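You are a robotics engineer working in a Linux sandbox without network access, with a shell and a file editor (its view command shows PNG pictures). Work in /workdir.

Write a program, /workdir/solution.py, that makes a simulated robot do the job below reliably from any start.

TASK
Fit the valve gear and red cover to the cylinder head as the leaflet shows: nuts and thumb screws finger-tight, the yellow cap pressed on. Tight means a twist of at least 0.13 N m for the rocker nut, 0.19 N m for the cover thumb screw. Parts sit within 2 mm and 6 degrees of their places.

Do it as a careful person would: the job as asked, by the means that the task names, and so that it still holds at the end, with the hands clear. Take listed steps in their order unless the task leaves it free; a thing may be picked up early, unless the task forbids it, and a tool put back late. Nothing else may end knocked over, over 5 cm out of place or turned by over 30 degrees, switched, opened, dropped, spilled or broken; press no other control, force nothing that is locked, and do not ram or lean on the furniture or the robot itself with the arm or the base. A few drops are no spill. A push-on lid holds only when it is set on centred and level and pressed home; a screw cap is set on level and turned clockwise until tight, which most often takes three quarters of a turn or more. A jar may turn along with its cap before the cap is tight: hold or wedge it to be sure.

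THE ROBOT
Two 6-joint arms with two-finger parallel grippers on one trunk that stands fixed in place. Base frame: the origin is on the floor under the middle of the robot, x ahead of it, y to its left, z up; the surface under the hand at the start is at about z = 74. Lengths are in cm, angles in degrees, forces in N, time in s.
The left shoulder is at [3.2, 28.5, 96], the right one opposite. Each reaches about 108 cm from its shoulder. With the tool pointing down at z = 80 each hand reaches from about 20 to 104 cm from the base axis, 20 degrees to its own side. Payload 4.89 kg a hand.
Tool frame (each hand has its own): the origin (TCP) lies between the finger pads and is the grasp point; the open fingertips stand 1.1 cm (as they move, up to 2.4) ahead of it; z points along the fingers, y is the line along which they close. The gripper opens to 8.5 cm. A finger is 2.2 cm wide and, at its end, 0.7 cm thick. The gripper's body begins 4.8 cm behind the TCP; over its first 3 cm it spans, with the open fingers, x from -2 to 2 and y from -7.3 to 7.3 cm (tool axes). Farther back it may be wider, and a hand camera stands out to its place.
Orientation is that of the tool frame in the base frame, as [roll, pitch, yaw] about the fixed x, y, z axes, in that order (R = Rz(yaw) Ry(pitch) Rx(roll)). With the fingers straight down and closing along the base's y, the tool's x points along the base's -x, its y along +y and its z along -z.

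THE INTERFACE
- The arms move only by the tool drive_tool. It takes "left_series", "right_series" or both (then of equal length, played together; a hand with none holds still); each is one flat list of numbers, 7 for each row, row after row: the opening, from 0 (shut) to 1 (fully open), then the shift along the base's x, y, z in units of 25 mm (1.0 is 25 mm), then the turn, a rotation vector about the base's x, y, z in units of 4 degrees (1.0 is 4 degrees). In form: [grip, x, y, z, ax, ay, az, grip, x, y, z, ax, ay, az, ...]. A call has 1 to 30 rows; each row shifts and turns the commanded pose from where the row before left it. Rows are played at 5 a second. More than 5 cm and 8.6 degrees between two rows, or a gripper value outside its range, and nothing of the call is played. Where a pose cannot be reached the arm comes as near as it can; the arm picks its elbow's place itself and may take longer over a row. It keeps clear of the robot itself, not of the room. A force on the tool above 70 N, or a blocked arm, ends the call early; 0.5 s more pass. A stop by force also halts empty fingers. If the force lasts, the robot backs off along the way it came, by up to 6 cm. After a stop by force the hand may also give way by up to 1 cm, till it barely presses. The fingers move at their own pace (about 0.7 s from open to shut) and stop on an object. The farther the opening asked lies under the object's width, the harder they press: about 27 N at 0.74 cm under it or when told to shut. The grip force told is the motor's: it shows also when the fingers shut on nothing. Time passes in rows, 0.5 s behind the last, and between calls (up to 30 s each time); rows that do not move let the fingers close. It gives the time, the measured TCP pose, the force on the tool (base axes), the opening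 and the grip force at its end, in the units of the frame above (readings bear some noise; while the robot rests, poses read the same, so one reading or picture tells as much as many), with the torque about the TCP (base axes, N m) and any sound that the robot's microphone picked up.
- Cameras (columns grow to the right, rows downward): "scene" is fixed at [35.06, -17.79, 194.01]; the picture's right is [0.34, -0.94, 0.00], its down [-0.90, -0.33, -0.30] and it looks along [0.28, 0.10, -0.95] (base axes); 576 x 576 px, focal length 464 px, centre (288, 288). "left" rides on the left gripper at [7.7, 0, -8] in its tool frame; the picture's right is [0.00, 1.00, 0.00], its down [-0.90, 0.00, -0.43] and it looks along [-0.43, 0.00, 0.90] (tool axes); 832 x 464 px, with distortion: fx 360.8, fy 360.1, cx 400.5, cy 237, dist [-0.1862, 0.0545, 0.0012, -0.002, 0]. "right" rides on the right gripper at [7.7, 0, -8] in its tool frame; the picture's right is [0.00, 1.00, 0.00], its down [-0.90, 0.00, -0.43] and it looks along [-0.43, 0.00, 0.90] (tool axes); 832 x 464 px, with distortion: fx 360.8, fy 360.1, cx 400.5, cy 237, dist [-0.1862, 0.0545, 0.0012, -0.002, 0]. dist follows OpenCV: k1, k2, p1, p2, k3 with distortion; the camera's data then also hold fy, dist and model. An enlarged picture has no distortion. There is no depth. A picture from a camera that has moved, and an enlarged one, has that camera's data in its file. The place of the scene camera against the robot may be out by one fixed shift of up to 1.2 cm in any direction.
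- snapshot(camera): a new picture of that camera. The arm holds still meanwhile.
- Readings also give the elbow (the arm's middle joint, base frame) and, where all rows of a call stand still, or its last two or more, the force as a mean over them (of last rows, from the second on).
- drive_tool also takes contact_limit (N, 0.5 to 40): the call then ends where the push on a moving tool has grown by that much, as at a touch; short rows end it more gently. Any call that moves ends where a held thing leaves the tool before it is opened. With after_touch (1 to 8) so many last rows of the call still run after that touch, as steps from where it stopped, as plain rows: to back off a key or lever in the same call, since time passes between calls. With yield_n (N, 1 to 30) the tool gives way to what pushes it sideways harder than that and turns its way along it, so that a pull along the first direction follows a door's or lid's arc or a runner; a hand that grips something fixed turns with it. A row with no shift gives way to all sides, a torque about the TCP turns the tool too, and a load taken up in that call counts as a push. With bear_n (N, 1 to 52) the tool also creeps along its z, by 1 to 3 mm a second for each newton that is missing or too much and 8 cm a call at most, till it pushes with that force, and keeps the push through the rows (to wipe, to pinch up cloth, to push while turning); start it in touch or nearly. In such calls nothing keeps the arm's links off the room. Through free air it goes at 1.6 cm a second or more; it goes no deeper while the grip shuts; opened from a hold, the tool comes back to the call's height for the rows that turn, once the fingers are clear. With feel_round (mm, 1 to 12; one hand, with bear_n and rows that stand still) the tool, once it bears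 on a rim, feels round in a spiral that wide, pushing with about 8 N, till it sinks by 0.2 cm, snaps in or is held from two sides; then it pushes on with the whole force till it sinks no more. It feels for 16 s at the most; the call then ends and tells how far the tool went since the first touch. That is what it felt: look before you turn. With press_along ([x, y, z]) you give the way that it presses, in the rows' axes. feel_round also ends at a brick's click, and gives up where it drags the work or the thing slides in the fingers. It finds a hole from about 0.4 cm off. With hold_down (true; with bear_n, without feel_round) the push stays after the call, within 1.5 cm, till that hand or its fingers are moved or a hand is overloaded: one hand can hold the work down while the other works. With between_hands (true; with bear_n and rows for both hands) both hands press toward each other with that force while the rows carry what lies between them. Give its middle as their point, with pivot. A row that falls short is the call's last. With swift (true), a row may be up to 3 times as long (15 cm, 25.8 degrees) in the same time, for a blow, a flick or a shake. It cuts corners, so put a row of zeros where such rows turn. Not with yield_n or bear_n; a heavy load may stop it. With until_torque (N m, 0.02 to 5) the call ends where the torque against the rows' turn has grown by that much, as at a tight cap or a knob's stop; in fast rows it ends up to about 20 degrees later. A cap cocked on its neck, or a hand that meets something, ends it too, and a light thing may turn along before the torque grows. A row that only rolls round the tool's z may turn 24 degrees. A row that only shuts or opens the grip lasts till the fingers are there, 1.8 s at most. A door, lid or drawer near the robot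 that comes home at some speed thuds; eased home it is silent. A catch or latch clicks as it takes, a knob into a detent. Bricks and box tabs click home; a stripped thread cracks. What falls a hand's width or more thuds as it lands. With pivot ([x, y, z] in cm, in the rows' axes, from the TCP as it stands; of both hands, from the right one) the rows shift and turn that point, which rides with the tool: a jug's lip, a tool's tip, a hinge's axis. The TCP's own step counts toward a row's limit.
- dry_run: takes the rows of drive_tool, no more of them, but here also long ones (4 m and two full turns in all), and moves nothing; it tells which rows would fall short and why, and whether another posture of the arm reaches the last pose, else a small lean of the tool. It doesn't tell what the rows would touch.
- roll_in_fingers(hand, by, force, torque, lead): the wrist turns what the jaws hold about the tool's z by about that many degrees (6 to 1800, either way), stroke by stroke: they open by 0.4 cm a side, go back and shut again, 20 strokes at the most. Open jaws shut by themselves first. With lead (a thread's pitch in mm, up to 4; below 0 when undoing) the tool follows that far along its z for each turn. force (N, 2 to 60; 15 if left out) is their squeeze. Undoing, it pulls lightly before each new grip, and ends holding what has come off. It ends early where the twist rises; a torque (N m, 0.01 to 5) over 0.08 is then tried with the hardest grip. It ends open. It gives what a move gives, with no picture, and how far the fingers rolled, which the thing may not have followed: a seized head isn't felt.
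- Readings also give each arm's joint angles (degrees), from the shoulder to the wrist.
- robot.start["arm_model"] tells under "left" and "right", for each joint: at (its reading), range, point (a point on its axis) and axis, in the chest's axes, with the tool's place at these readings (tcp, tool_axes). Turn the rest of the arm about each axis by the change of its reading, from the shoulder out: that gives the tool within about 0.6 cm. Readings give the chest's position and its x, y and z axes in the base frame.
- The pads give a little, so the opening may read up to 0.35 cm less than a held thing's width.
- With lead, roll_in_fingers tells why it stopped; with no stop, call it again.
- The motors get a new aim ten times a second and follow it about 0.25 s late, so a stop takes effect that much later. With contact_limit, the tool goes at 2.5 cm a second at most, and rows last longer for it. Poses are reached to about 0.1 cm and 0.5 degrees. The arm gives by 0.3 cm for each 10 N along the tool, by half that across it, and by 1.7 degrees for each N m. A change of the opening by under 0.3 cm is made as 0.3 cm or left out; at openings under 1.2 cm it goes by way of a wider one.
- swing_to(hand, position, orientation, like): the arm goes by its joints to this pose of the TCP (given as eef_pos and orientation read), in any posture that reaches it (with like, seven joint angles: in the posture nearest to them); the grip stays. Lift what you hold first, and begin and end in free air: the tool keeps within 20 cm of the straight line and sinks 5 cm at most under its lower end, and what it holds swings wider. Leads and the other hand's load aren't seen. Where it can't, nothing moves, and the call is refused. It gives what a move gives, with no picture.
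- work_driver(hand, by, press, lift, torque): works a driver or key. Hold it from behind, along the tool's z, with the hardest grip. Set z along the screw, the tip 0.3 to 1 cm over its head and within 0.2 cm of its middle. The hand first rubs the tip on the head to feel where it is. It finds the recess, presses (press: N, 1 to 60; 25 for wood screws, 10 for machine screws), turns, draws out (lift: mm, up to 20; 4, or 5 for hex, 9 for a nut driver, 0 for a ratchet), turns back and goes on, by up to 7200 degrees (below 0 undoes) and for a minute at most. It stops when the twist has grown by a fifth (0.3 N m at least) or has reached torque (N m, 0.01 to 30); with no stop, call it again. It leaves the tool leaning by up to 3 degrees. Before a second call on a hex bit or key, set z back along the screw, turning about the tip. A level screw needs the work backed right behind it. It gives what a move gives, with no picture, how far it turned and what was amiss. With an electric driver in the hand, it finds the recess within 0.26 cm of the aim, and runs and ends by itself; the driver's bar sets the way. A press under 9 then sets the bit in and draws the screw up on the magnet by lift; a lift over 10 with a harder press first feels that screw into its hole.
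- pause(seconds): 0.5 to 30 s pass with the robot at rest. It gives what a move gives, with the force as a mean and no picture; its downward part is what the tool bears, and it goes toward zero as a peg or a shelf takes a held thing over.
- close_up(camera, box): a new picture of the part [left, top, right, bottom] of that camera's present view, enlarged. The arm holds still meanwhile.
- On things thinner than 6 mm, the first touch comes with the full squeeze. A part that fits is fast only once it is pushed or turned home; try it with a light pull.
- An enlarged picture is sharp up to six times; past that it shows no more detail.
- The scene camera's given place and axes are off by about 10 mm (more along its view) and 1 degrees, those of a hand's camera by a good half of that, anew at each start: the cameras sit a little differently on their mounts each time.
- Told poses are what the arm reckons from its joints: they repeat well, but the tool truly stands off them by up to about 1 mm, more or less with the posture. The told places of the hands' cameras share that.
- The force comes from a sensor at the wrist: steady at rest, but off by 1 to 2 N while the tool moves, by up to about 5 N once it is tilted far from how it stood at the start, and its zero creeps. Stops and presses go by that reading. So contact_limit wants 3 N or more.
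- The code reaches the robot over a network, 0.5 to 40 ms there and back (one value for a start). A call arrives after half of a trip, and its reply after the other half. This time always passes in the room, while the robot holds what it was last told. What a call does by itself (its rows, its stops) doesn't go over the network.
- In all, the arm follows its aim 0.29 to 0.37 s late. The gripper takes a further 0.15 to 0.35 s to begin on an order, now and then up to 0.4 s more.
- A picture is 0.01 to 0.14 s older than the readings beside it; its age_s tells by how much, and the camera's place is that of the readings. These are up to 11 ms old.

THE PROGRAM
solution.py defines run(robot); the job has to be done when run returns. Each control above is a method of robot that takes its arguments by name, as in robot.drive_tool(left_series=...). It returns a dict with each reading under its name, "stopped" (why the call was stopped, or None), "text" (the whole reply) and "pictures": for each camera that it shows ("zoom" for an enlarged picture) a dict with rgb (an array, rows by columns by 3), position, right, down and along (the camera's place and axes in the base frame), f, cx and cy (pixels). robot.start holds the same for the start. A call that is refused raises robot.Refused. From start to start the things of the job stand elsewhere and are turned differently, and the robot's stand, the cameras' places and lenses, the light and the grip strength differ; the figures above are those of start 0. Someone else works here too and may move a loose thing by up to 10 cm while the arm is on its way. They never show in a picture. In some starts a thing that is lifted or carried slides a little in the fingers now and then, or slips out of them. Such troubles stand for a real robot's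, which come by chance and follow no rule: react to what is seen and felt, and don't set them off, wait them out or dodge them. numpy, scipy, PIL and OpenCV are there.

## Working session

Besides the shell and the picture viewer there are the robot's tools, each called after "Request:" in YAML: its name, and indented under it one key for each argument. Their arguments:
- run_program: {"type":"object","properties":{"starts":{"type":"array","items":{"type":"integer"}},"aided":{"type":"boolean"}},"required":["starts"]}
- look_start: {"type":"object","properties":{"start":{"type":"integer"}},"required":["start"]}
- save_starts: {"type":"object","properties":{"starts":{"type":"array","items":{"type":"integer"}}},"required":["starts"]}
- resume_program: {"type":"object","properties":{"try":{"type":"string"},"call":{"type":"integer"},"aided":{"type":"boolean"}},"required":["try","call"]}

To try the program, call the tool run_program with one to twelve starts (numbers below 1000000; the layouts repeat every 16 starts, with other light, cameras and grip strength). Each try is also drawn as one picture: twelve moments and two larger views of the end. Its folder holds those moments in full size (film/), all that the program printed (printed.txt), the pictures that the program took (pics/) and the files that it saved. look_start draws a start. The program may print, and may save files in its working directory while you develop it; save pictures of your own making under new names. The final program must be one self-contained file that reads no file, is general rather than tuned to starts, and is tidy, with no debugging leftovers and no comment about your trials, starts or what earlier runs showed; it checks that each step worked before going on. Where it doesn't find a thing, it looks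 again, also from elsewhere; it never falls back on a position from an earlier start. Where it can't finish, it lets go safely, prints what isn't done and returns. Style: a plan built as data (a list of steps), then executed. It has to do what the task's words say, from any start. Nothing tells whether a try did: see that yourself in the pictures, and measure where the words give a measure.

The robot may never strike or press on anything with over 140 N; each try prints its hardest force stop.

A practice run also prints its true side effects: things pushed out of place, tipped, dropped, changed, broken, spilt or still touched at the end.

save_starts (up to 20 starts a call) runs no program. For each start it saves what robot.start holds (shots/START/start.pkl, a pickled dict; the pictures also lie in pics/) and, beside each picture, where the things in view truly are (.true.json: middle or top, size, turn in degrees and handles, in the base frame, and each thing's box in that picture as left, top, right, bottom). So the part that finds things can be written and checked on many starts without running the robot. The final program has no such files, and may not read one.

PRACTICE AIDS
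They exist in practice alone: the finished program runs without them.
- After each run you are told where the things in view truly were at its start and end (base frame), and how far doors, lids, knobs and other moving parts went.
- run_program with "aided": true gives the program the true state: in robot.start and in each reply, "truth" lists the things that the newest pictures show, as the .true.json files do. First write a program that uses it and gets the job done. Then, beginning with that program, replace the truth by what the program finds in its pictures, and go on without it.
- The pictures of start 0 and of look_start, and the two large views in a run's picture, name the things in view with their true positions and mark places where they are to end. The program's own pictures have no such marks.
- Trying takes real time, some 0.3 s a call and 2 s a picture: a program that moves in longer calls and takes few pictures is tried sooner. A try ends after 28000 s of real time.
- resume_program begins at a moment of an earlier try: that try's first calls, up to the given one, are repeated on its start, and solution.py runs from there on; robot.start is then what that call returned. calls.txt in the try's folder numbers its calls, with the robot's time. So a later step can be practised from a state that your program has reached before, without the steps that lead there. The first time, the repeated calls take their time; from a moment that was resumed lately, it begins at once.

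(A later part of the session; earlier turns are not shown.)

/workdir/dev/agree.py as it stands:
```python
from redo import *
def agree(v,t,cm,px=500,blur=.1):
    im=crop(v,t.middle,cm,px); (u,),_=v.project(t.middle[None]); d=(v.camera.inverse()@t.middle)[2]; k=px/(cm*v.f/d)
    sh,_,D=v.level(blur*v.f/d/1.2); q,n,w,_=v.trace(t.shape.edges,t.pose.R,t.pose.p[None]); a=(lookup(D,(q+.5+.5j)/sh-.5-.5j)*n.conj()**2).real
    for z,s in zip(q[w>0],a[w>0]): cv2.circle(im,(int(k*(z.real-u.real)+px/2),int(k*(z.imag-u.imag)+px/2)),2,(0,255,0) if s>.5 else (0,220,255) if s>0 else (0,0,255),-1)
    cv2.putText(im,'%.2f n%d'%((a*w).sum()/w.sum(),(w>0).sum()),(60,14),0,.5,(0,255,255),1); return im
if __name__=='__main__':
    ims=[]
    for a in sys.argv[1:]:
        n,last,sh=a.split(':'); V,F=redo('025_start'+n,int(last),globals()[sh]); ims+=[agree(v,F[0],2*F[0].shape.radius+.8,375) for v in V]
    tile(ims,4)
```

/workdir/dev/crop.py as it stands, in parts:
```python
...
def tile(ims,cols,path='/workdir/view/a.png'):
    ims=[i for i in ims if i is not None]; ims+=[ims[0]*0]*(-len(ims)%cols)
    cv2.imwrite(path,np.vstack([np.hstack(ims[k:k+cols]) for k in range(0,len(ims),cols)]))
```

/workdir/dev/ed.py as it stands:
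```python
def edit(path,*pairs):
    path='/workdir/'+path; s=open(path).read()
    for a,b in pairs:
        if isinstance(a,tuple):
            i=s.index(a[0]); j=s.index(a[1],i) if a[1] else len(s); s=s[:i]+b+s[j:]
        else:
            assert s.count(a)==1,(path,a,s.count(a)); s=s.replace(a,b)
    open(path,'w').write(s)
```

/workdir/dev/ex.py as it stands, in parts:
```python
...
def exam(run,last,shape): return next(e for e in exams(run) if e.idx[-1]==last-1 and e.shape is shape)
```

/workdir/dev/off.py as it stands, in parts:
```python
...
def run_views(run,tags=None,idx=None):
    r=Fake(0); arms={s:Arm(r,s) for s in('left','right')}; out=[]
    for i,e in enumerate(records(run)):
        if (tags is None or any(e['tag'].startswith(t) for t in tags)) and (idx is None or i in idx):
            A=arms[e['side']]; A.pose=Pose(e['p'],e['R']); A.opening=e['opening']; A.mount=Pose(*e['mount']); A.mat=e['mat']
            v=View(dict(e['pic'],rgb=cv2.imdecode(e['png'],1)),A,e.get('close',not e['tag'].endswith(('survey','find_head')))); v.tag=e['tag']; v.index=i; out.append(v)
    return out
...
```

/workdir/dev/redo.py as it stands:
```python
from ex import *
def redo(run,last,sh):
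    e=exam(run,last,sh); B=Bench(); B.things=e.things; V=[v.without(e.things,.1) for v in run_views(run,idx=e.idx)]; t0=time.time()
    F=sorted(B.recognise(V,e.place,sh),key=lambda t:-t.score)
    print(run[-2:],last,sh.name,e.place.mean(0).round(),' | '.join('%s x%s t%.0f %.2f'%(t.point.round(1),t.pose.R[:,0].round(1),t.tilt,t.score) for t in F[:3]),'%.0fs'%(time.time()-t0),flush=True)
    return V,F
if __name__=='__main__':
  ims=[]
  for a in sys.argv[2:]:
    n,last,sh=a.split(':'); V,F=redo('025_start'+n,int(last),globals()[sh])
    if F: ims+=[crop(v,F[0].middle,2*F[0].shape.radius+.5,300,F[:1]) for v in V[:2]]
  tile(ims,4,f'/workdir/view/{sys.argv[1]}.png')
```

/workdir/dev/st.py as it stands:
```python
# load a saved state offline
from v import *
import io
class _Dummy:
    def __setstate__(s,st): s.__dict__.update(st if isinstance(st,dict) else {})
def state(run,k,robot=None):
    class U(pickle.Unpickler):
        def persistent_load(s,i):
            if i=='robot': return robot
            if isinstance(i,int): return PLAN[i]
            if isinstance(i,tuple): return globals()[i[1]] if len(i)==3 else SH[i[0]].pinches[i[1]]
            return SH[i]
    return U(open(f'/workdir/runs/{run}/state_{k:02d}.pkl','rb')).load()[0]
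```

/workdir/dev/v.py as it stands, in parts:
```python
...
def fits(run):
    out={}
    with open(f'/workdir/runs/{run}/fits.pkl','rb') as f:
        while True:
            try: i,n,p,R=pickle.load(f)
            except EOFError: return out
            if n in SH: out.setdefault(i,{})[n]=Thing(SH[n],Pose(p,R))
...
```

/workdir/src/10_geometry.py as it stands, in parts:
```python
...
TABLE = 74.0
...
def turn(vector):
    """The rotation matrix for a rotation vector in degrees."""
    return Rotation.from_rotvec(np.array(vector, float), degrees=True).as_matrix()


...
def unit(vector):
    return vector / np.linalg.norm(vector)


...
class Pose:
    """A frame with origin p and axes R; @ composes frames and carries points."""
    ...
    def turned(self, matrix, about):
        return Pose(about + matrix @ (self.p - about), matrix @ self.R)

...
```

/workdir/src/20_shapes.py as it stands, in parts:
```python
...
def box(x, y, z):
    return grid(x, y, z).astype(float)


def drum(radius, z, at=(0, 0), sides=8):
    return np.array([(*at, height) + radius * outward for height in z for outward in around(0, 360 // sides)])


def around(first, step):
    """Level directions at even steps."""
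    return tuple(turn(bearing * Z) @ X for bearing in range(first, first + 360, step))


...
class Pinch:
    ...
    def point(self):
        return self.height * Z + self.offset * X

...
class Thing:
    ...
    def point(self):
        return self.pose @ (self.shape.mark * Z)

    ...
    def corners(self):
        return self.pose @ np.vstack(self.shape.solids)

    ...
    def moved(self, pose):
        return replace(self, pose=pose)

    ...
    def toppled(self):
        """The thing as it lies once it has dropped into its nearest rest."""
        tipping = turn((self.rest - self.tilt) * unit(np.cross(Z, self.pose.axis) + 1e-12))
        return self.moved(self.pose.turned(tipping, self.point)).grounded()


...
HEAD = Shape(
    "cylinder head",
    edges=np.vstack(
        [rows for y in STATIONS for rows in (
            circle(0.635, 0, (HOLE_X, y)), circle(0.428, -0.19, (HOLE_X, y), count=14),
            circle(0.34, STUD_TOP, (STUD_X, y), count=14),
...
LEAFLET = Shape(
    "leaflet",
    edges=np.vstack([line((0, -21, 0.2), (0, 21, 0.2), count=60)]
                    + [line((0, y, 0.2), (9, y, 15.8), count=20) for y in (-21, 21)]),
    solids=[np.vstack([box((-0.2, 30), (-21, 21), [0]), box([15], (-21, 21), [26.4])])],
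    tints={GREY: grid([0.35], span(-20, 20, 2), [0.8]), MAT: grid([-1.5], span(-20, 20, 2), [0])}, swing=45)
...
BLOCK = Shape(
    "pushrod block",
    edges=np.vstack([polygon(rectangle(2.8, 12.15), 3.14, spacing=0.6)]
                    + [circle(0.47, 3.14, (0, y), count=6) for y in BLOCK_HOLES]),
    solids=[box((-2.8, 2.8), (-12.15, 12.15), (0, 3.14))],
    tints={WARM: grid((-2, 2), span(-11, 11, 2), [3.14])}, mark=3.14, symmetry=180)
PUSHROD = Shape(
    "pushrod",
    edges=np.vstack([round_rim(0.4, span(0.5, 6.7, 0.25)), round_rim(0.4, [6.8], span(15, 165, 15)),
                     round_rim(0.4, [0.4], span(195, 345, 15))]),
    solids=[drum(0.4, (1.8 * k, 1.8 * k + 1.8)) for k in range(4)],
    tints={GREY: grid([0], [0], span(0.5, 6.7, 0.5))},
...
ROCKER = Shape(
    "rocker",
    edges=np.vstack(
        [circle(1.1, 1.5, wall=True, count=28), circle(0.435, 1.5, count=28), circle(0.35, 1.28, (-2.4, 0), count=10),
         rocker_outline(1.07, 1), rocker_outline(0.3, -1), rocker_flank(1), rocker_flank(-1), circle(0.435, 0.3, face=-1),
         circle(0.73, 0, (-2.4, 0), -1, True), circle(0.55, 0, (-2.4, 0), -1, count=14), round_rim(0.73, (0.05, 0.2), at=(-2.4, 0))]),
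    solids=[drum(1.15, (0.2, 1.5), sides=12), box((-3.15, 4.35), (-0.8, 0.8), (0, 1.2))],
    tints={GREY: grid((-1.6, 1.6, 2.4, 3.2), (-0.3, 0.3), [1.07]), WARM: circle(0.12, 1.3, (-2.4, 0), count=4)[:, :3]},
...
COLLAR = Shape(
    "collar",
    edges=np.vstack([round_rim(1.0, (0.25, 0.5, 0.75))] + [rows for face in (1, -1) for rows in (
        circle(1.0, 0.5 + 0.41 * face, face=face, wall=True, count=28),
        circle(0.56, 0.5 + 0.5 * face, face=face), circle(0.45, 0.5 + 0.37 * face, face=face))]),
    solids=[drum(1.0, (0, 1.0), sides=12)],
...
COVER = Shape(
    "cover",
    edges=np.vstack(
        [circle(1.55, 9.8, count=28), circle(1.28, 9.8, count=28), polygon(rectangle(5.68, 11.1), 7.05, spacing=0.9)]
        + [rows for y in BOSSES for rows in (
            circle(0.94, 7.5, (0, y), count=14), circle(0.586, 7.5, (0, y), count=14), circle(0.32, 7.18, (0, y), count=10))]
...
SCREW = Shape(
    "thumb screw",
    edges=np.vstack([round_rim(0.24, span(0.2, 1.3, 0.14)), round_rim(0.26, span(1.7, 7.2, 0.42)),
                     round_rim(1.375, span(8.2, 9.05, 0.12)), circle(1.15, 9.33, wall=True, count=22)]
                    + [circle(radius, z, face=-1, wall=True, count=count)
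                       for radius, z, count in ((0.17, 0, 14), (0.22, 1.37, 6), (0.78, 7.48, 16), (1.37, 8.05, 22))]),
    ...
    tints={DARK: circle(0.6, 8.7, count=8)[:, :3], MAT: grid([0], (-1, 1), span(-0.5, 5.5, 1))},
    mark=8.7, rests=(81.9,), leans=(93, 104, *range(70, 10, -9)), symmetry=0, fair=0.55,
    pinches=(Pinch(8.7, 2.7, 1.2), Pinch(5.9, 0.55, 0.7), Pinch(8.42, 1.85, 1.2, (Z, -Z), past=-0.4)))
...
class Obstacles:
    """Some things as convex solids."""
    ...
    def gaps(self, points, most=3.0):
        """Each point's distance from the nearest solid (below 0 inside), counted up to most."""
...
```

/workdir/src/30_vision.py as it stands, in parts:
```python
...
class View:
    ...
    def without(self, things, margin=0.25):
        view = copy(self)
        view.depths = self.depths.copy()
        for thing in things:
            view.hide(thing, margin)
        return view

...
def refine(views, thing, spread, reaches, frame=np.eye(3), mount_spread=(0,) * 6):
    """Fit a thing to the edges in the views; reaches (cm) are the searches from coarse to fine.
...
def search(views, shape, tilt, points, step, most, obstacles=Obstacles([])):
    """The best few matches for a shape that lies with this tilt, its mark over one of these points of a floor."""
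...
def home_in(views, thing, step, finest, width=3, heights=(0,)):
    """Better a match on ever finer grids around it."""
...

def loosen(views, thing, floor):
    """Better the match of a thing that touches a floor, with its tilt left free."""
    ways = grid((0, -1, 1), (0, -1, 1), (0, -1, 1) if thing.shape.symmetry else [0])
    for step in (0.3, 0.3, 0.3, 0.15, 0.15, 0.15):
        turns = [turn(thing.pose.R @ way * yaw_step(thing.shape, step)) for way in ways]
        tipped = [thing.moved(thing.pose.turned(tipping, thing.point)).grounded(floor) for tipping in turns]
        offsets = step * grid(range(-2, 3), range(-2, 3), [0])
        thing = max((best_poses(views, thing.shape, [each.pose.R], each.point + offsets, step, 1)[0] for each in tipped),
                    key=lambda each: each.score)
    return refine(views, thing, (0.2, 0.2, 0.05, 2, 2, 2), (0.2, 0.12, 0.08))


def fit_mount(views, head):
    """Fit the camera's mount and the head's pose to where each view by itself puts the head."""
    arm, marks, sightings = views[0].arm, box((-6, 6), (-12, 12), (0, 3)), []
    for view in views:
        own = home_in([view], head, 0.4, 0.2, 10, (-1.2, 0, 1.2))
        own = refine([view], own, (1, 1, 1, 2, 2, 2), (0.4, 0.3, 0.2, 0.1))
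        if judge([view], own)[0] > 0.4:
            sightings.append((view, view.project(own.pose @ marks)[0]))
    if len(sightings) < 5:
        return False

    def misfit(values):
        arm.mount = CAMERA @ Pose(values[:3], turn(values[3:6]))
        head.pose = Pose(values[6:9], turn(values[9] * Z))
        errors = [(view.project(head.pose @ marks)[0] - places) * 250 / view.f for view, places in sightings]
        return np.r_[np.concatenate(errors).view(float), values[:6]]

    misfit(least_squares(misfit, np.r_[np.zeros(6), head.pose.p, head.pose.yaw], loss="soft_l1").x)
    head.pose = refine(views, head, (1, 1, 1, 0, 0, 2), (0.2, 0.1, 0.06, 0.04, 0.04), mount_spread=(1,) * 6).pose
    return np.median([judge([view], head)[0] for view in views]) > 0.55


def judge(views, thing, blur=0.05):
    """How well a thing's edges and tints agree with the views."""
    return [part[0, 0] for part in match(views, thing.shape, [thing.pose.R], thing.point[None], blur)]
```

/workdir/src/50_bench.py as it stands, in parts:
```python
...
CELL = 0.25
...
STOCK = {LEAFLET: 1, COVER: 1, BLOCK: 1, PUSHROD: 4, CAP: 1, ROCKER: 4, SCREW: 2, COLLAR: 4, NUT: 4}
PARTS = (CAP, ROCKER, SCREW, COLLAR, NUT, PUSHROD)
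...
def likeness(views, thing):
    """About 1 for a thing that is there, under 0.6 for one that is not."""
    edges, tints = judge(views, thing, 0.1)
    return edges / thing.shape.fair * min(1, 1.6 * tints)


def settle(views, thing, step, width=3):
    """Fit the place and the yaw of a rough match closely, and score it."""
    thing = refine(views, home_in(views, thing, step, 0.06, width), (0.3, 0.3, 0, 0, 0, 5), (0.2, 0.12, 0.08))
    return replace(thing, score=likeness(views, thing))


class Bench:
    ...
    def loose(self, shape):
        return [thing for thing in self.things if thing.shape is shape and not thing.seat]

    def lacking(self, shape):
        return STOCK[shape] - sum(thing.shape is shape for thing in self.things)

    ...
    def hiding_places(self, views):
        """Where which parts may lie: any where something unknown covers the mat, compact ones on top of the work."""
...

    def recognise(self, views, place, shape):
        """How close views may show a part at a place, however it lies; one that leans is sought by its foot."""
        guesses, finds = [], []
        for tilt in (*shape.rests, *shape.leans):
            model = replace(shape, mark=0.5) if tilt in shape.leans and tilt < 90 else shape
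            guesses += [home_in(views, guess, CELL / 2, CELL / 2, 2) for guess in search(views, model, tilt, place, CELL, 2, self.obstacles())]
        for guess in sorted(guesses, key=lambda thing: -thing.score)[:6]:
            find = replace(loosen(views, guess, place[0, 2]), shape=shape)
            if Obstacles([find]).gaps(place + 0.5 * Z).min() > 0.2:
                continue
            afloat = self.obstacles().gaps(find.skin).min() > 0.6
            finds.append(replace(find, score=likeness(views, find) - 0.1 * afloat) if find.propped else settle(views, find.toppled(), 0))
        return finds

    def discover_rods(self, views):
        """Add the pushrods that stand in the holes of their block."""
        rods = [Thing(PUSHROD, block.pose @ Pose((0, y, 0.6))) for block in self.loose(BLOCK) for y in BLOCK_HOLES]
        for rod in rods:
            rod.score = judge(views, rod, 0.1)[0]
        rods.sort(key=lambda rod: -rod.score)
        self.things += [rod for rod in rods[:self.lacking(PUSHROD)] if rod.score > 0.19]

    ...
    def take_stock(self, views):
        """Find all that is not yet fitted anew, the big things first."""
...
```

View /workdir/view/a.png

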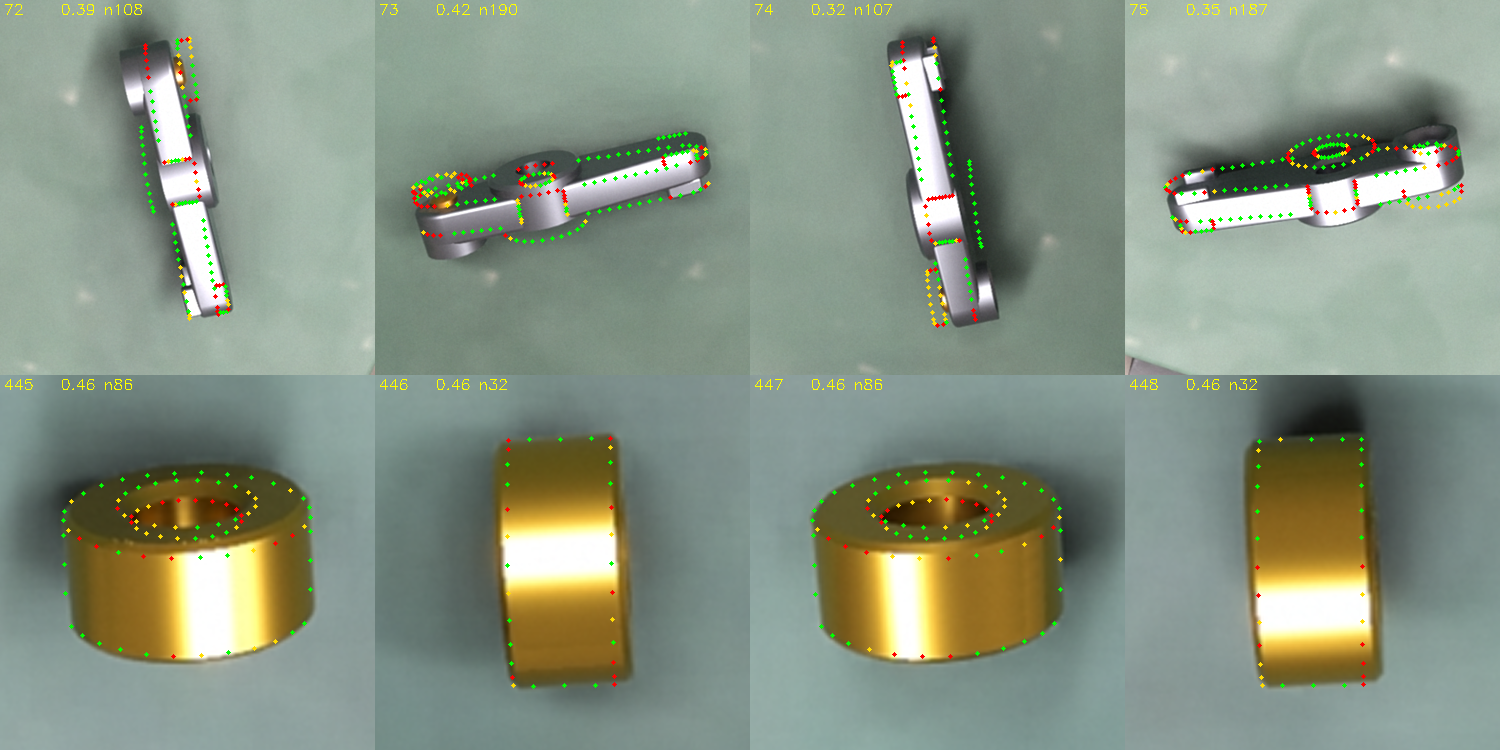

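```bash
cd /workdir/dev; python - <<'E'
from ed import edit
edit('src/50_bench.py',
('''        for guess in sorted(guesses, key=lambda thing: -thing.score)[:6]:
''','''        guesses = sorted(guesses, key=lambda thing: -thing.score)[:5]
        if guesses and shape is ROCKER:         # it looks much the same with its ends or its faces swapped
            guesses += [guess.moved(guess.pose.turned(turn(180 * axis), guess.pose @ (0.6, 0, 0.7)))
                        for guess in guesses[:2] for axis in guess.pose.R.T]
        for guess in guesses:
'''))
E
export OMP_NUM_THREADS=1 OPENBLAS_NUM_THREADS=1; (timeout 560 python redo.py b 62:437:ROCKER 55:201:ROCKER 55:91:ROCKER > /tmp/a1.txt 2>&1 &);  python agree.py 55:76:ROCKER 62:437:ROCKER; sleep 25; cat /tmp/a1.txt
```

```text
55 76 rocker [41. 25. 74.] [40.9 24.  75.3] x[-0.6  0.8 -0.1] t90 0.58 | [40.8 24.1 75.1] x[ 0.6 -0.8 -0.1] t90 0.48 | [41.2 24.2 75.1] x[-0.5  0.9 -0.1] t90 0.47 16s
62 437 rocker [66. 30. 74.] [66.4 29.4 75.1] x[-0.8  0.6  0.1] t90 0.44 | [66.  29.5 75.5] x[ 0.8 -0.6 -0.2] t90 0.43 | [66.1 29.6 75.1] x[ 0.8 -0.6 -0.1] t90 0.43 17s
62 437 rocker [66. 30. 74.] [66.4 29.4 75.1] x[-0.8  0.6  0.1] t90 0.44 | [66.  29.5 75.5] x[ 0.8 -0.6 -0.2] t90 0.43 | [66.1 29.6 75.1] x[ 0.8 -0.6 -0.1] t90 0.43 16s
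55 201 rocker [41. 25. 74.] [40.9 24.  75.3] x[-0.6  0.8 -0.1] t90 0.67 | [40.9 24.1 75.1] x[ 0.6 -0.8 -0. ] t90 0.52 | [41.2 24.2 75.2] x[-0.6  0.8 -0.1] t90 0.50 14s
```

View /workdir/view/a.png

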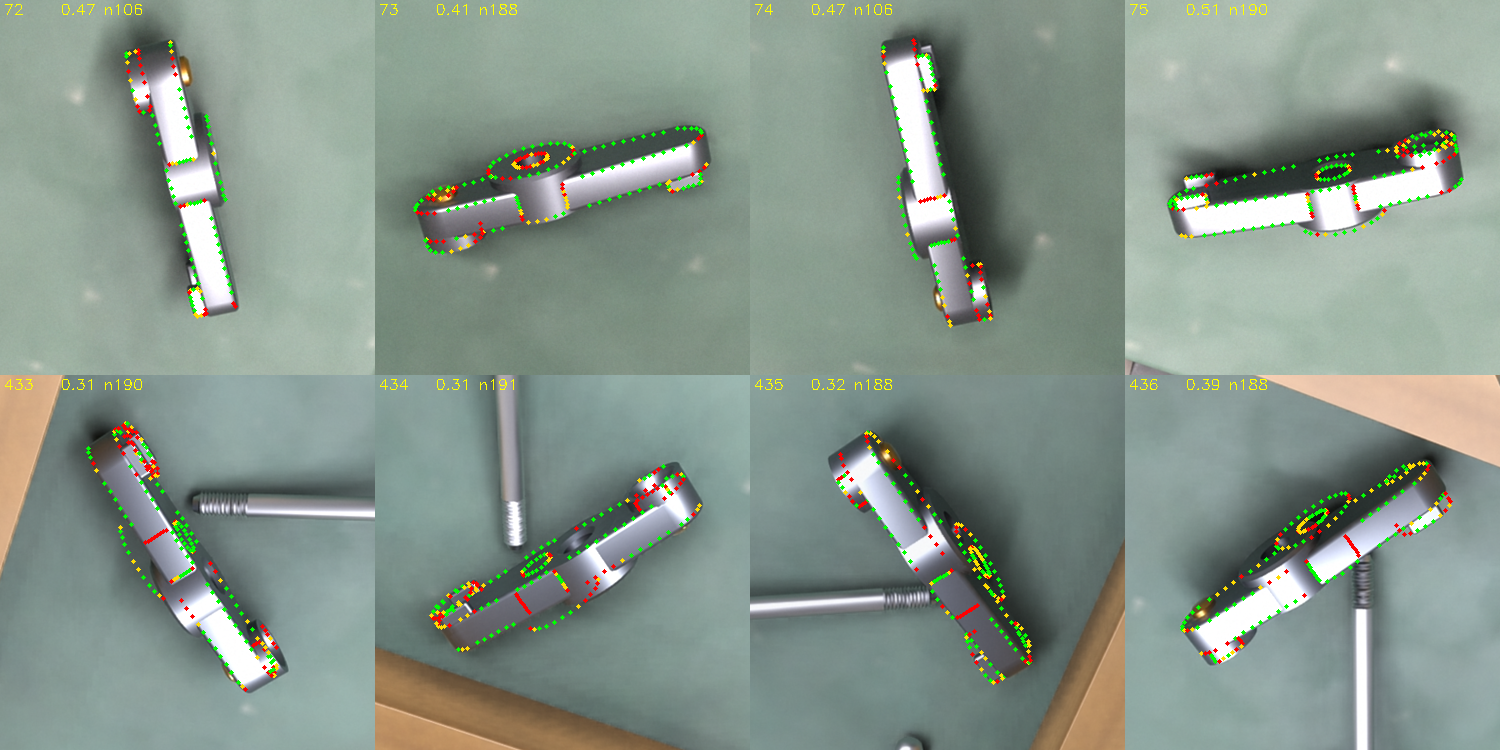

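```bash
cd /workdir/dev; python - <<'E'
from ed import edit
edit('src/20_shapes.py',("    solids=[drum(1.15, (0.2, 1.5), sides=12), box((-3.15, 4.35), (-0.8, 0.8), (0, 1.2))],",
"    solids=[drum(1.12, (0.3, 1.5), sides=12), np.vstack([drum(0.75, (0, 1.2), (x, 0)) for x in (-2.4, 3.6)])],"))
edit('src/20_shapes.py',("outward for height in z for outward in around(0, 360 // sides)])","outward for height in z for outward in around(0, 360 // sides)])"))
E
export OMP_NUM_THREADS=1 OPENBLAS_NUM_THREADS=1; (timeout 560 python redo.py b 55:201:ROCKER 55:250:ROCKER 62:484:ROCKER > /tmp/a1.txt 2>&1 &);  python agree.py 55:76:ROCKER 62:437:ROCKER; sleep 25; cat /tmp/a1.txt
```

```text
55 76 rocker [41. 25. 74.] [40.9 24.  75.2] x[-0.6  0.8 -0.1] t90 0.57 | [41.2 24.1 75.2] x[-0.6  0.8 -0.1] t90 0.47 | [41.2 24.2 75.1] x[-0.5  0.9 -0.1] t90 0.47 14s
62 437 rocker [66. 30. 74.] [66.2 29.7 75.4] x[ 0.8 -0.6 -0.2] t90 0.46 | [65.2 29.8 75.2] x[ 0.8 -0.6 -0.1] t90 0.46 | [66.4 29.4 75.1] x[-0.8  0.6  0.1] t90 0.44 15s
55 201 rocker [41. 25. 74.] [40.9 24.  75.2] x[-0.6  0.8 -0.1] t90 0.68 | [41.1 24.1 75.1] x[-0.5  0.9 -0.1] t90 0.47 | [41.2 24.2 75.1] x[-0.5  0.9 -0.1] t90 0.44 15s
55 250 rocker [41. 25. 74.] [40.9 24.  75.2] x[-0.6  0.8 -0.1] t90 0.60 | [41.1 24.2 75.1] x[-0.5  0.9 -0.1] t90 0.49 | [41.2 24.2 75.1] x[-0.5  0.9 -0.1] t90 0.47 14s
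62 484 rocker [67. 30. 74.] [66.3 29.5 75.1] x[-0.9  0.5  0. ] t90 0.47 | [65.7 29.6 75.5] x[-0.9  0.4 -0.2] t90 0.46 | [65.5 29.6 75.1] x[ 0.9 -0.5 -0. ] t90 0.46 13s
```

```bash
cd /workdir/dev; cat > q.py <<'E'
from agree import *
run='025_start62'; e=exam(run,437,ROCKER); V=[v.without(e.things,.1) for v in run_views(run,idx=e.idx)]
x=unit(np.array([.85,-.52,-.1])); best=[]
for s in (1,-1):
    z=s*unit(np.cross(x,Z)); R=np.c_[x,np.cross(z,x),z]
    t=Thing(ROCKER,Pose(np.array([66,29.5,75.1])-.75*z-.6*x,R))
    for k in range(2):
        t=refine(V,t,(.3,.3,.2,3,3,3),(.3,.2,.12,.08,.06)); print(likeness(V,t),t.point,t.pose.R[:,0],t.tilt,t.corners[:,2].min())
    best.append((likeness(V,t),t)); l=loosen(V,t,TABLE); print('  loosen',likeness(V,l),l.point,l.pose.R[:,0],l.tilt); l=settle(V,l.toppled(),0); print('  settle',l.score,l.point)
t=max(best,key=lambda a:a[0])[1]; tile([agree(v,t,9,375) for v in V],4)
E
export OMP_NUM_THREADS=1 OPENBLAS_NUM_THREADS=1; python q.py
```

```text
0.4580765227409882 [65.28 29.77 75.25] [ 0.84 -0.54 -0.08] 90.51796033346284 74.13178605694742
0.4490070950779267 [65.23 29.74 75.29] [ 0.82 -0.57 -0.1 ] 89.30434966505088 74.16812661065573
  loosen 0.4453455946259065 [65.44 30.   75.17] [ 0.87 -0.48 -0.07] 84.84967757912693
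  settle 0.4348761317885823 [65.44 29.98 75.12]
0.5396013851427314 [65.45 30.04 75.22] [ 0.81 -0.58 -0.09] 90.7379606221499 74.09988592566313
0.541440356687438 [65.46 30.05 75.25] [ 0.8  -0.59 -0.1 ] 90.73334812127045 74.12967045307755
  loosen 0.4255383987456488 [66.11 29.65 75.13] [ 0.8  -0.59 -0.08] 87.89594098713619
  settle 0.4227381531066453 [66.06 29.64 75.12]
```

View /workdir/view/a.png

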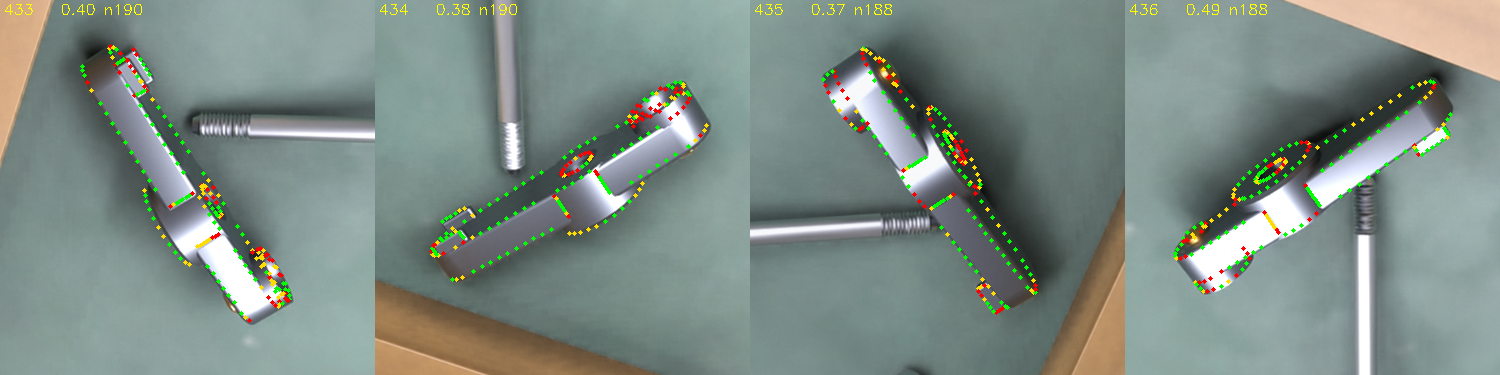

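```bash
cd /workdir/dev; cat > q.py <<'E'
from agree import *
for run,last,mid,x in (('025_start62',437,(66,29.6,75.1),(.8,-.59,-.1)),('025_start62',484,(66,29.6,75.1),(.8,-.59,-.1)),('025_start55',76,(40.6,24.5,75.1),(-.55,.83,-.1))):
  e=exam(run,last,ROCKER); V=[v.without(e.things,.1) for v in run_views(run,idx=e.idx)]
  for xs in (1,-1):
   for s in (1,-1):
    xx=unit(np.array(x)*(xs,xs,1)); z=s*unit(np.cross(xx,Z)); R=np.c_[xx,np.cross(z,xx),z]
    t=Thing(ROCKER,Pose(np.array(mid)-.75*z-.6*xx,R)); t=refine(V,t,(.3,.3,.1,3,3,3),(.3,.2,.12,.08,.06))
    print(xs,s,np.round([judge(V,t,b)[0] for b in (.18,.1,.06,.04,.025)],2),end='  ')
  print()
for run,last,sh in (('025_start62',449,COLLAR),('025_start62',456,COLLAR),('025_start62',492,COLLAR),('025_start62',499,COLLAR),('025_start62',495,COLLAR),('025_start62',460,ROCKER),('025_start62',72,ROCKER),('025_start62',72,SCREW),('025_start55',209,ROCKER)):
  try: e=exam(run,last,sh)
  except StopIteration: continue
  V=[v.without(e.things,.1) for v in run_views(run,idx=e.idx)]; t=refine(V,e.finds[0],(.3,.3,.1,3,3,3),(.12,.08,.06)); print(last,sh.name,t.point,round(t.tilt),np.round([judge(V,t,b)[0] for b in (.18,.1,.06,.04,.025)],2))
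E
export OMP_NUM_THREADS=1 OPENBLAS_NUM_THREADS=1; python q.py
```

```text
1 1 [0.34 0.36 0.38 0.39 0.37]  1 -1 [0.35 0.44 0.53 0.55 0.55]  -1 1 [0.32 0.35 0.38 0.37 0.35]  -1 -1 [0.29 0.29 0.24 0.21 0.19]  
1 1 [0.34 0.33 0.3  0.3  0.3 ]  1 -1 [0.3  0.31 0.23 0.23 0.23]  -1 1 [0.33 0.31 0.26 0.26 0.26]  -1 -1 [0.33 0.32 0.23 0.23 0.23]  
1 1 [0.34 0.37 0.43 0.44 0.44]  1 -1 [0.36 0.46 0.61 0.6  0.57]  -1 1 [0.29 0.34 0.38 0.35 0.31]  -1 -1 [0.32 0.34 0.3  0.25 0.2 ]  
449 collar [54.55 16.17 74.96] 90 [0.35 0.48 0.59 0.61 0.58]
456 collar [56.87 -7.66 80.86] 76 [0.44 0.41 0.37 0.32 0.32]
492 collar [54.96 16.18 74.91] 21 [0.43 0.45 0.35 0.3  0.26]
499 collar [44.88 -8.37 74.7 ] 18 [0.63 0.67 0.61 0.54 0.49]
495 collar [ 76.87 -56.38  75.  ] 90 [0.38 0.27 0.2  0.16 0.12]
460 rocker [67.98  1.84 80.95] 86 [0.43 0.4  0.3  0.25 0.25]
72 rocker [71.55 -5.16 75.21] 90 [0.26 0.21 0.17 0.14 0.11]
209 rocker [53.52 23.13 74.92] 2 [0.21 0.25 0.25 0.23 0.23]
```

```bash
cd /workdir/dev; python - <<'E'
from ed import edit
edit('src/30_vision.py',(("def loosen","def fit_mount"),""))
edit('src/50_bench.py',
('''    edges, tints = judge(views, thing, 0.1)
''','''    edges, tints = judge(views, thing, 0.06 if views[0].close else 0.1)
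'''),
(("    def recognise","    def discover_rods"),
'''    def recognise(self, views, place, shape):
        """How close views may show a part at a place, however it lies; one that leans is sought by its foot."""
        guesses, finds, obstacles = [], [], self.obstacles()
        for tilt in (*shape.rests, *shape.leans):
            model = replace(shape, mark=0.5) if tilt in shape.leans and tilt < 90 else shape
            guesses += [home_in(views, guess, CELL / 2, CELL / 2, 2) for guess in search(views, model, tilt, place, CELL, 2, obstacles)]
        guesses = sorted(guesses, key=lambda thing: -thing.score)[:8]
        if shape is ROCKER:                     # it looks much the same with its ends or its faces swapped
            guesses += [guess.moved(guess.pose.turned(turn(180 * axis), guess.pose @ (0.6, 0, 0.7)))
                        for guess in guesses[:4] for axis in guess.pose.R.T]
        for guess in guesses:
            free = replace(refine(views, guess, (0.5, 0.5, 0.1, 8, 8, 8), (0.5, 0.3, 0.2, 0.12, 0.08, 0.06)), shape=shape)
            for find in [free] if free.propped else [refine(views, free.toppled(), (0.2, 0.2, 0, 0, 0, 3), (0.12, 0.06))]:
                if abs(find.corners[:, 2].min() - place[0, 2]) < 0.4 and Obstacles([find]).gaps(place + 0.5 * Z).min() < 0.2:
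                    afloat = find.propped and obstacles.gaps(find.skin).min() > 0.6
                    finds.append(replace(find, score=likeness(views, find) - 0.1 * afloat))
        return finds

'''))
E
cat > q.py <<'E'
from redo import *
if sys.argv[1]=='a':
  for run,idx,at,k in (('024_start56',range(43,47),(58,-1.1),-1),('024_start51',range(40,44),(37,21),-1),('024_start61',range(39,43),(79,-3),-1)):
    f=state(run,0); B=f.bench; S=run_views(run,['survey']); B.take_stock(S); H=B.hiding_places(S)
    print(run,[s.name for s in STOCK for _ in range(B.lacking(s))],[round(float(t.score),2) for t in B.loose(SCREW)],end=' ')
    place=min((p for p,_ in H),key=lambda p:np.linalg.norm(p.mean(0)[:2]-at))
    V=[v.without(B.things,.1) for v in run_views(run,idx=idx)]; t0=time.time()
    print(*['%s t%.0f %.2f |'%(t.point.round(1),t.tilt,t.score) for t in sorted(B.recognise(V,place,SCREW),key=lambda t:-t.score)[:4]],round(time.time()-t0),flush=True)
  for last,sh in ((449,COLLAR),(492,COLLAR),(499,COLLAR),(495,COLLAR),(456,COLLAR),(507,COLLAR)): redo('025_start62',last,sh)
else:
  for n,last in ((62,437),(62,484),(55,76),(55,201),(55,209),(55,213),(62,72),(62,68),(62,76),(62,460)): redo('025_start%d'%n,last,ROCKER)
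E
export OMP_NUM_THREADS=1 OPENBLAS_NUM_THREADS=1; (timeout 560 python q.py b > /tmp/a1.txt 2>&1 &);  python q.py a; sleep 15; cat /tmp/a1.txt
```

```text
024_start56 ['thumb screw'] [1.11] [61.2 -2.4 81.7] t29 0.62 | [61.2 -2.4 82. ] t25 0.55 | [63.1 -5.  79.5] t52 0.53 | [63.7 -6.4 77.2] t70 0.51 | 6
024_start51 ['rocker', 'thumb screw'] [0.91] [37.1 21.  75.5] t92 1.13 | [37.1 21.  75.4] t91 1.12 | [37.1 21.  75.5] t88 1.06 | [37.1 21.  75.5] t82 0.96 | 40
024_start61 ['thumb screw'] [1.08] [77.8 -5.8 75.5] t82 1.08 | [78.1 -5.9 76.9] t72 0.83 | [78.  -7.8 76.1] t78 0.72 | [78.6 -5.6 78.2] t63 0.69 | 22
62 449 collar [55. 16. 74.] [54.5 16.2 75. ] x[ 0.  0. -1.] t90 0.71 | [54.6 16.1 74.6] x[ 1. -0.  0.] t0 0.39 | [55.1 16.2 74.6] x[ 1. -0.  0.] t0 0.34 1s
62 492 collar [55. 16. 74.] [54.6 16.2 75. ] x[ 0.  0. -1.] t90 0.73 | [54.6 16.1 74.6] x[ 1. -0.  0.] t0 0.37 | [55.1 16.3 74.6] x[1. 0. 0.] t0 0.36 1s
62 499 collar [45. -7. 74.] [45.1 -8.4 74.6] x[1. 0. 0.] t0 0.34 | [45.3 -7.8 75. ] x[-0.  0. -1.] t90 0.28 | [44.6 -7.5 75. ] x[ 0.  0. -1.] t90 0.27 1s
62 495 collar [ 77. -58.  74.] [ 76.7 -58.   75. ] x[-0. -0. -1.] t90 0.16 | [ 77.2 -56.8  75. ] x[ 0. -0. -1.] t90 0.14 | [ 75.8 -58.2  74.6] x[ 1. -0. -0.] t0 0.06 0s
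62 456 collar [62. -9. 80.] [67.  -5.3 80.7] x[-0. -0. -1.] t92 0.55 | [56.9 -7.3 80.8] x[-0.1  0.  -1. ] t83 0.47 | [62.4 -5.8 80.3] x[ 1. -0. -0.] t0 0.46 3s
62 507 collar [62.  3. 80.] [67.  -0.7 80.8] x[-0.  0. -1.] t91 0.55 | [57.1  6.  80.8] x[-0. -0. -1.] t92 0.52 | [62.4 -0.6 80.3] x[1. 0. 0.] t0 0.33 2s
62 437 rocker [66. 30. 74.] [65.4 30.1 75.1] x[ 0.8 -0.6 -0.1] t90 0.65 | [66.4 29.4 75.1] x[-0.8  0.6  0.1] t90 0.48 | [65.3 29.8 75.1] x[ 0.8 -0.6 -0.1] t90 0.47 6s
62 484 rocker [67. 30. 74.] [65.6 29.9 75.1] x[ 0.9 -0.5 -0.1] t90 0.64 | [65.4 29.6 75.1] x[ 0.9 -0.5 -0.1] t90 0.48 | [66.6 29.4 75.1] x[-0.9  0.5  0.1] t90 0.47 6s
55 76 rocker [41. 25. 74.] [40.9 24.  75.1] x[-0.6  0.8 -0.1] t90 0.77 | [41.2 24.2 75.1] x[-0.6  0.8 -0.1] t90 0.51 | [40.2 25.  75.1] x[ 0.6 -0.8  0.1] t90 0.49 4s
55 201 rocker [41. 25. 74.] [40.9 24.  75.2] x[-0.6  0.8 -0.1] t90 0.76 | [40.9 24.  75.2] x[-0.6  0.8 -0.1] t90 0.76 | [41.2 24.2 75.1] x[-0.6  0.8 -0.1] t90 0.50 6s
55 209 rocker [56. 22. 74.] [53.6 23.2 74.9] x[ 0.5 -0.9  0. ] t0 0.33 | [53.9 22.7 74.5] x[ 0.5 -0.9 -0.1] t175 0.26 | [54.  22.7 74.7] x[ 0.5 -0.8 -0. ] t180 0.23 3s
55 213 rocker [81. 29. 74.] [79.8 28.6 74.5] x[-0.4  0.9  0. ] t166 0.57 | [79.3 29.6 74.9] x[ 0.4 -0.9  0. ] t0 0.47 | [79.8 28.6 74.7] x[-0.2  1.   0. ] t180 0.44 3s
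62 72 rocker [70. -3. 74.] [71.1 -4.3 75.1] x[ 0. -1. -0.] t90 0.31 | [71.5 -4.3 75.1] x[ 0. -1. -0.] t90 0.25 | [71.4 -5.4 75.1] x[-0.  1. -0.] t90 0.22 3s
62 68 rocker [49. 35. 74.] [49.1 33.7 75.1] x[-1.  -0.1  0. ] t90 0.36 | [49.3 33.5 75.1] x[-1. -0. -0.] t90 0.32 | [46.4 33.7 75.1] x[ 1.   0.  -0.1] t90 0.31 6s
62 76 rocker [70.  0. 74.] [71.2  1.  75.1] x[ 0.1  1.  -0. ] t90 0.27 | [71.6  1.  75.1] x[ 0.  1. -0.] t90 0.27 | [69.7  0.1 75.1] x[-1.   0.2  0.1] t90 0.20 2s
62 460 rocker [62.  3. 80.] [67.9 -0.9 80.8] x[-0.1  1.   0.1] t96 0.46 | [67.9  0.2 80.8] x[ 0.  -1.  -0.1] t91 0.41 | [66.6 -2.8 80.4] x[ 0.1 -1.   0. ] t175 0.40 23s
```

```bash
cd /workdir/dev; export OMP_NUM_THREADS=1 OPENBLAS_NUM_THREADS=1; python agree.py 62:499:COLLAR 55:209:ROCKER
```

```text
62 499 collar [45. -7. 74.] [45.1 -8.4 74.6] x[1. 0. 0.] t0 0.34 | [45.3 -7.8 75. ] x[-0.  0. -1.] t90 0.28 | [44.6 -7.5 75. ] x[ 0.  0. -1.] t90 0.27 1s
55 209 rocker [56. 22. 74.] [53.6 23.2 74.9] x[ 0.5 -0.9  0. ] t0 0.33 | [53.9 22.7 74.5] x[ 0.5 -0.9 -0.1] t175 0.26 | [54.  22.7 74.7] x[ 0.5 -0.8 -0. ] t180 0.23 3sTraceback (most recent call last):
  File "/workdir/dev/agree.py", line 11, in <module>
    tile(ims,4)
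    ~~~~^^^^^^^
  File "/workdir/dev/crop.py", line 12, in tile
    ims=[i for i in ims if i is not None]; ims+=[ims[0]*0]*(-len(ims)%cols)
                                                 ~~~^^^
IndexError: list index out of range
```

View /workdir/view/a.png

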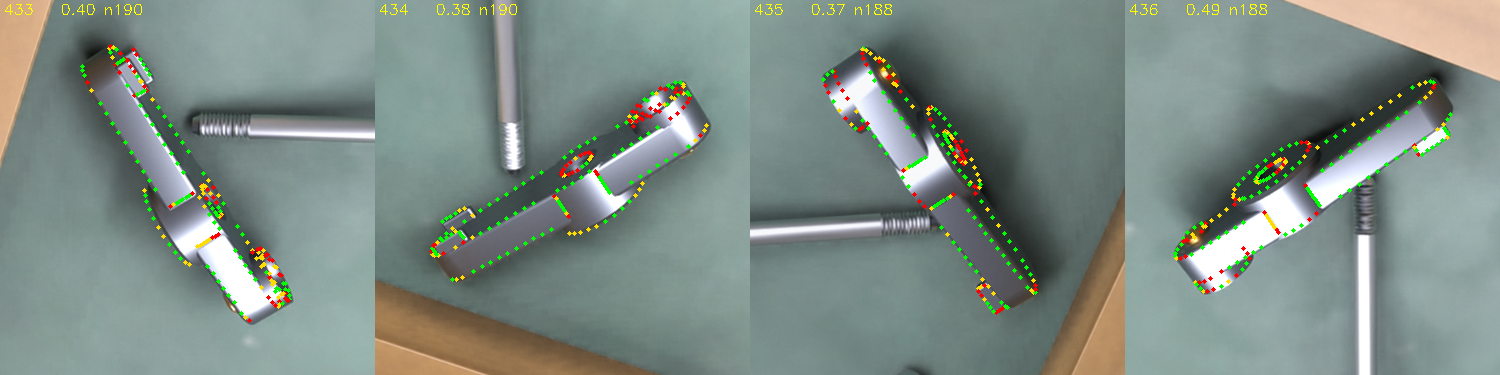

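```bash
cd /workdir/dev; python - <<'E'
from ed import edit
edit('src/20_shapes.py',("leans=(93, 104, *range(70, 10, -9))","leans=(93, 104, *range(70, 10, -6))"))
E
cat > sc.py <<'E'
from st import *
from collections import defaultdict
S=defaultdict(list)
for n in sys.argv[1:]:
    run=f'023_start{n}'; f=state(run,0); B=f.bench
    V=run_views(run,['survey'])[:12]
    known=[t for t in B.things if t.shape in PARTS and t.shape is not PUSHROD]
    for t in B.things:
        if t.shape in (COVER,BLOCK,LEAFLET): S['survey',t.shape.name].append(likeness([v.without([o for o in B.things if o.shape is HEAD]) for v in V],t))
        if t.shape is PUSHROD: S['survey',t.shape.name].append(judge(V,t,.1)[0])
    bare=[v.without([t for t in B.things if t not in known]) for v in V]
    for t in known: S['survey',t.shape.name].append(settle(bare,t,.12).score)
    F=fits(run)
    for v in run_views(run):
        kind=v.tag.split(':')[-1]
        if kind in('sight','sight_rod','inspect','sight_work') and v.index in F:
            for t in F[v.index].values(): S[kind,t.shape.name].append(likeness([v],t) if kind in('sight','sight_rod') else judge([v],t,.1)[0])
for k in sorted(S): print(*k,len(S[k]),np.percentile(S[k],(0,5,20,50,100)))
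E
export OMP_NUM_THREADS=1 OPENBLAS_NUM_THREADS=1; (timeout 560 python sc.py 49 50 52 53 54 > /tmp/a1.txt 2>&1 &); timeout 560 python sc.py 55 56 60 61 62 > /tmp/a2.txt 2>&1; sleep 15; paste /tmp/a1.txt /tmp/a2.txt | sed 's/\t[a-z_ ]*/ | /'
```

```text
inspect cap 1 [0.91 0.91 0.91 0.91 0.91] | 4 [0.88 0.88 0.88 0.89 0.9 ]
inspect collar 20 [0.69 0.69 0.7  0.7  0.74] | 20 [0.66 0.67 0.69 0.71 0.73]
inspect cover 2 [0.84 0.85 0.85 0.86 0.89] | 4 [0.85 0.85 0.85 0.86 0.88]
inspect nut 17 [0.4  0.47 0.55 0.58 0.6 ] | 19 [0.45 0.47 0.52 0.56 0.58]
inspect pushrod 20 [0.17 0.18 0.19 0.21 0.28] | 20 [0.18 0.18 0.19 0.22 0.31]
inspect rocker 20 [0.4  0.41 0.43 0.45 0.64] | 20 [0.37 0.4  0.43 0.47 0.65]
inspect thumb screw 3 [0.31 0.32 0.32 0.32 0.35] | 8 [0.3  0.31 0.32 0.32 0.36]
sight cap 6 [1.06 1.06 1.06 1.08 1.15] | 15 [0.98 1.   1.02 1.06 1.15]
sight collar 62 [0.13 1.02 1.04 1.07 1.17] | 62 [0.07 1.02 1.05 1.08 1.12]
sight cover 6 [1.05 1.05 1.06 1.07 1.12] | 12 [1.01 1.03 1.06 1.09 1.11]
sight nut 85 [1.04 1.08 1.1  1.13 1.24] | 82 [1.08 1.09 1.12 1.15 1.25]
sight rocker 62 [0.01 0.87 0.92 1.01 1.15] | 66 [0.84 0.89 0.92 1.01 1.14]
sight thumb screw 15 [0.9  1.04 1.13 1.21 1.38] | 43 [0.24 0.89 1.13 1.23 1.45]
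sight_rod pushrod block 60 [0.83 0.89 0.95 1.04 1.18] | 60 [0.86 0.89 0.94 1.04 1.17]
sight_work cover 13 [0.51 0.51 0.52 0.73 0.84] | 22 [0.47 0.48 0.66 0.75 0.79]
sight_work cylinder head 110 [-0.03  0.34  0.38  0.46  0.72] | 107 [0.03 0.34 0.39 0.47 0.73]
survey cap 5 [1.14 1.14 1.14 1.14 1.15] | 5 [1.11 1.11 1.12 1.15 1.17]
survey collar 20 [1.02 1.03 1.07 1.09 1.16] | 20 [1.02 1.03 1.07 1.1  1.13]
survey cover 5 [1.06 1.07 1.09 1.11 1.12] | 5 [1.08 1.08 1.09 1.1  1.12]
survey leaflet 5 [1.14 1.15 1.18 1.21 1.21] | 5 [1.17 1.17 1.17 1.2  1.21]
survey nut 20 [0.86 0.91 1.01 1.05 1.14] | 20 [1.   1.   1.02 1.06 1.14]
survey pushrod 20 [0.33 0.33 0.38 0.41 0.5 ] | 20 [0.22 0.27 0.3  0.37 0.44]
survey pushrod block 5 [1.02 1.03 1.05 1.08 1.11] | 5 [1.07 1.07 1.07 1.07 1.12]
survey rocker 20 [0.81 0.81 0.87 0.96 1.03] | 20 [0.85 0.86 0.91 0.94 1.05]
survey thumb screw 10 [0.74 0.74 0.86 1.01 1.12] | 9 [0.55 0.71 0.99 1.1  1.19]
```

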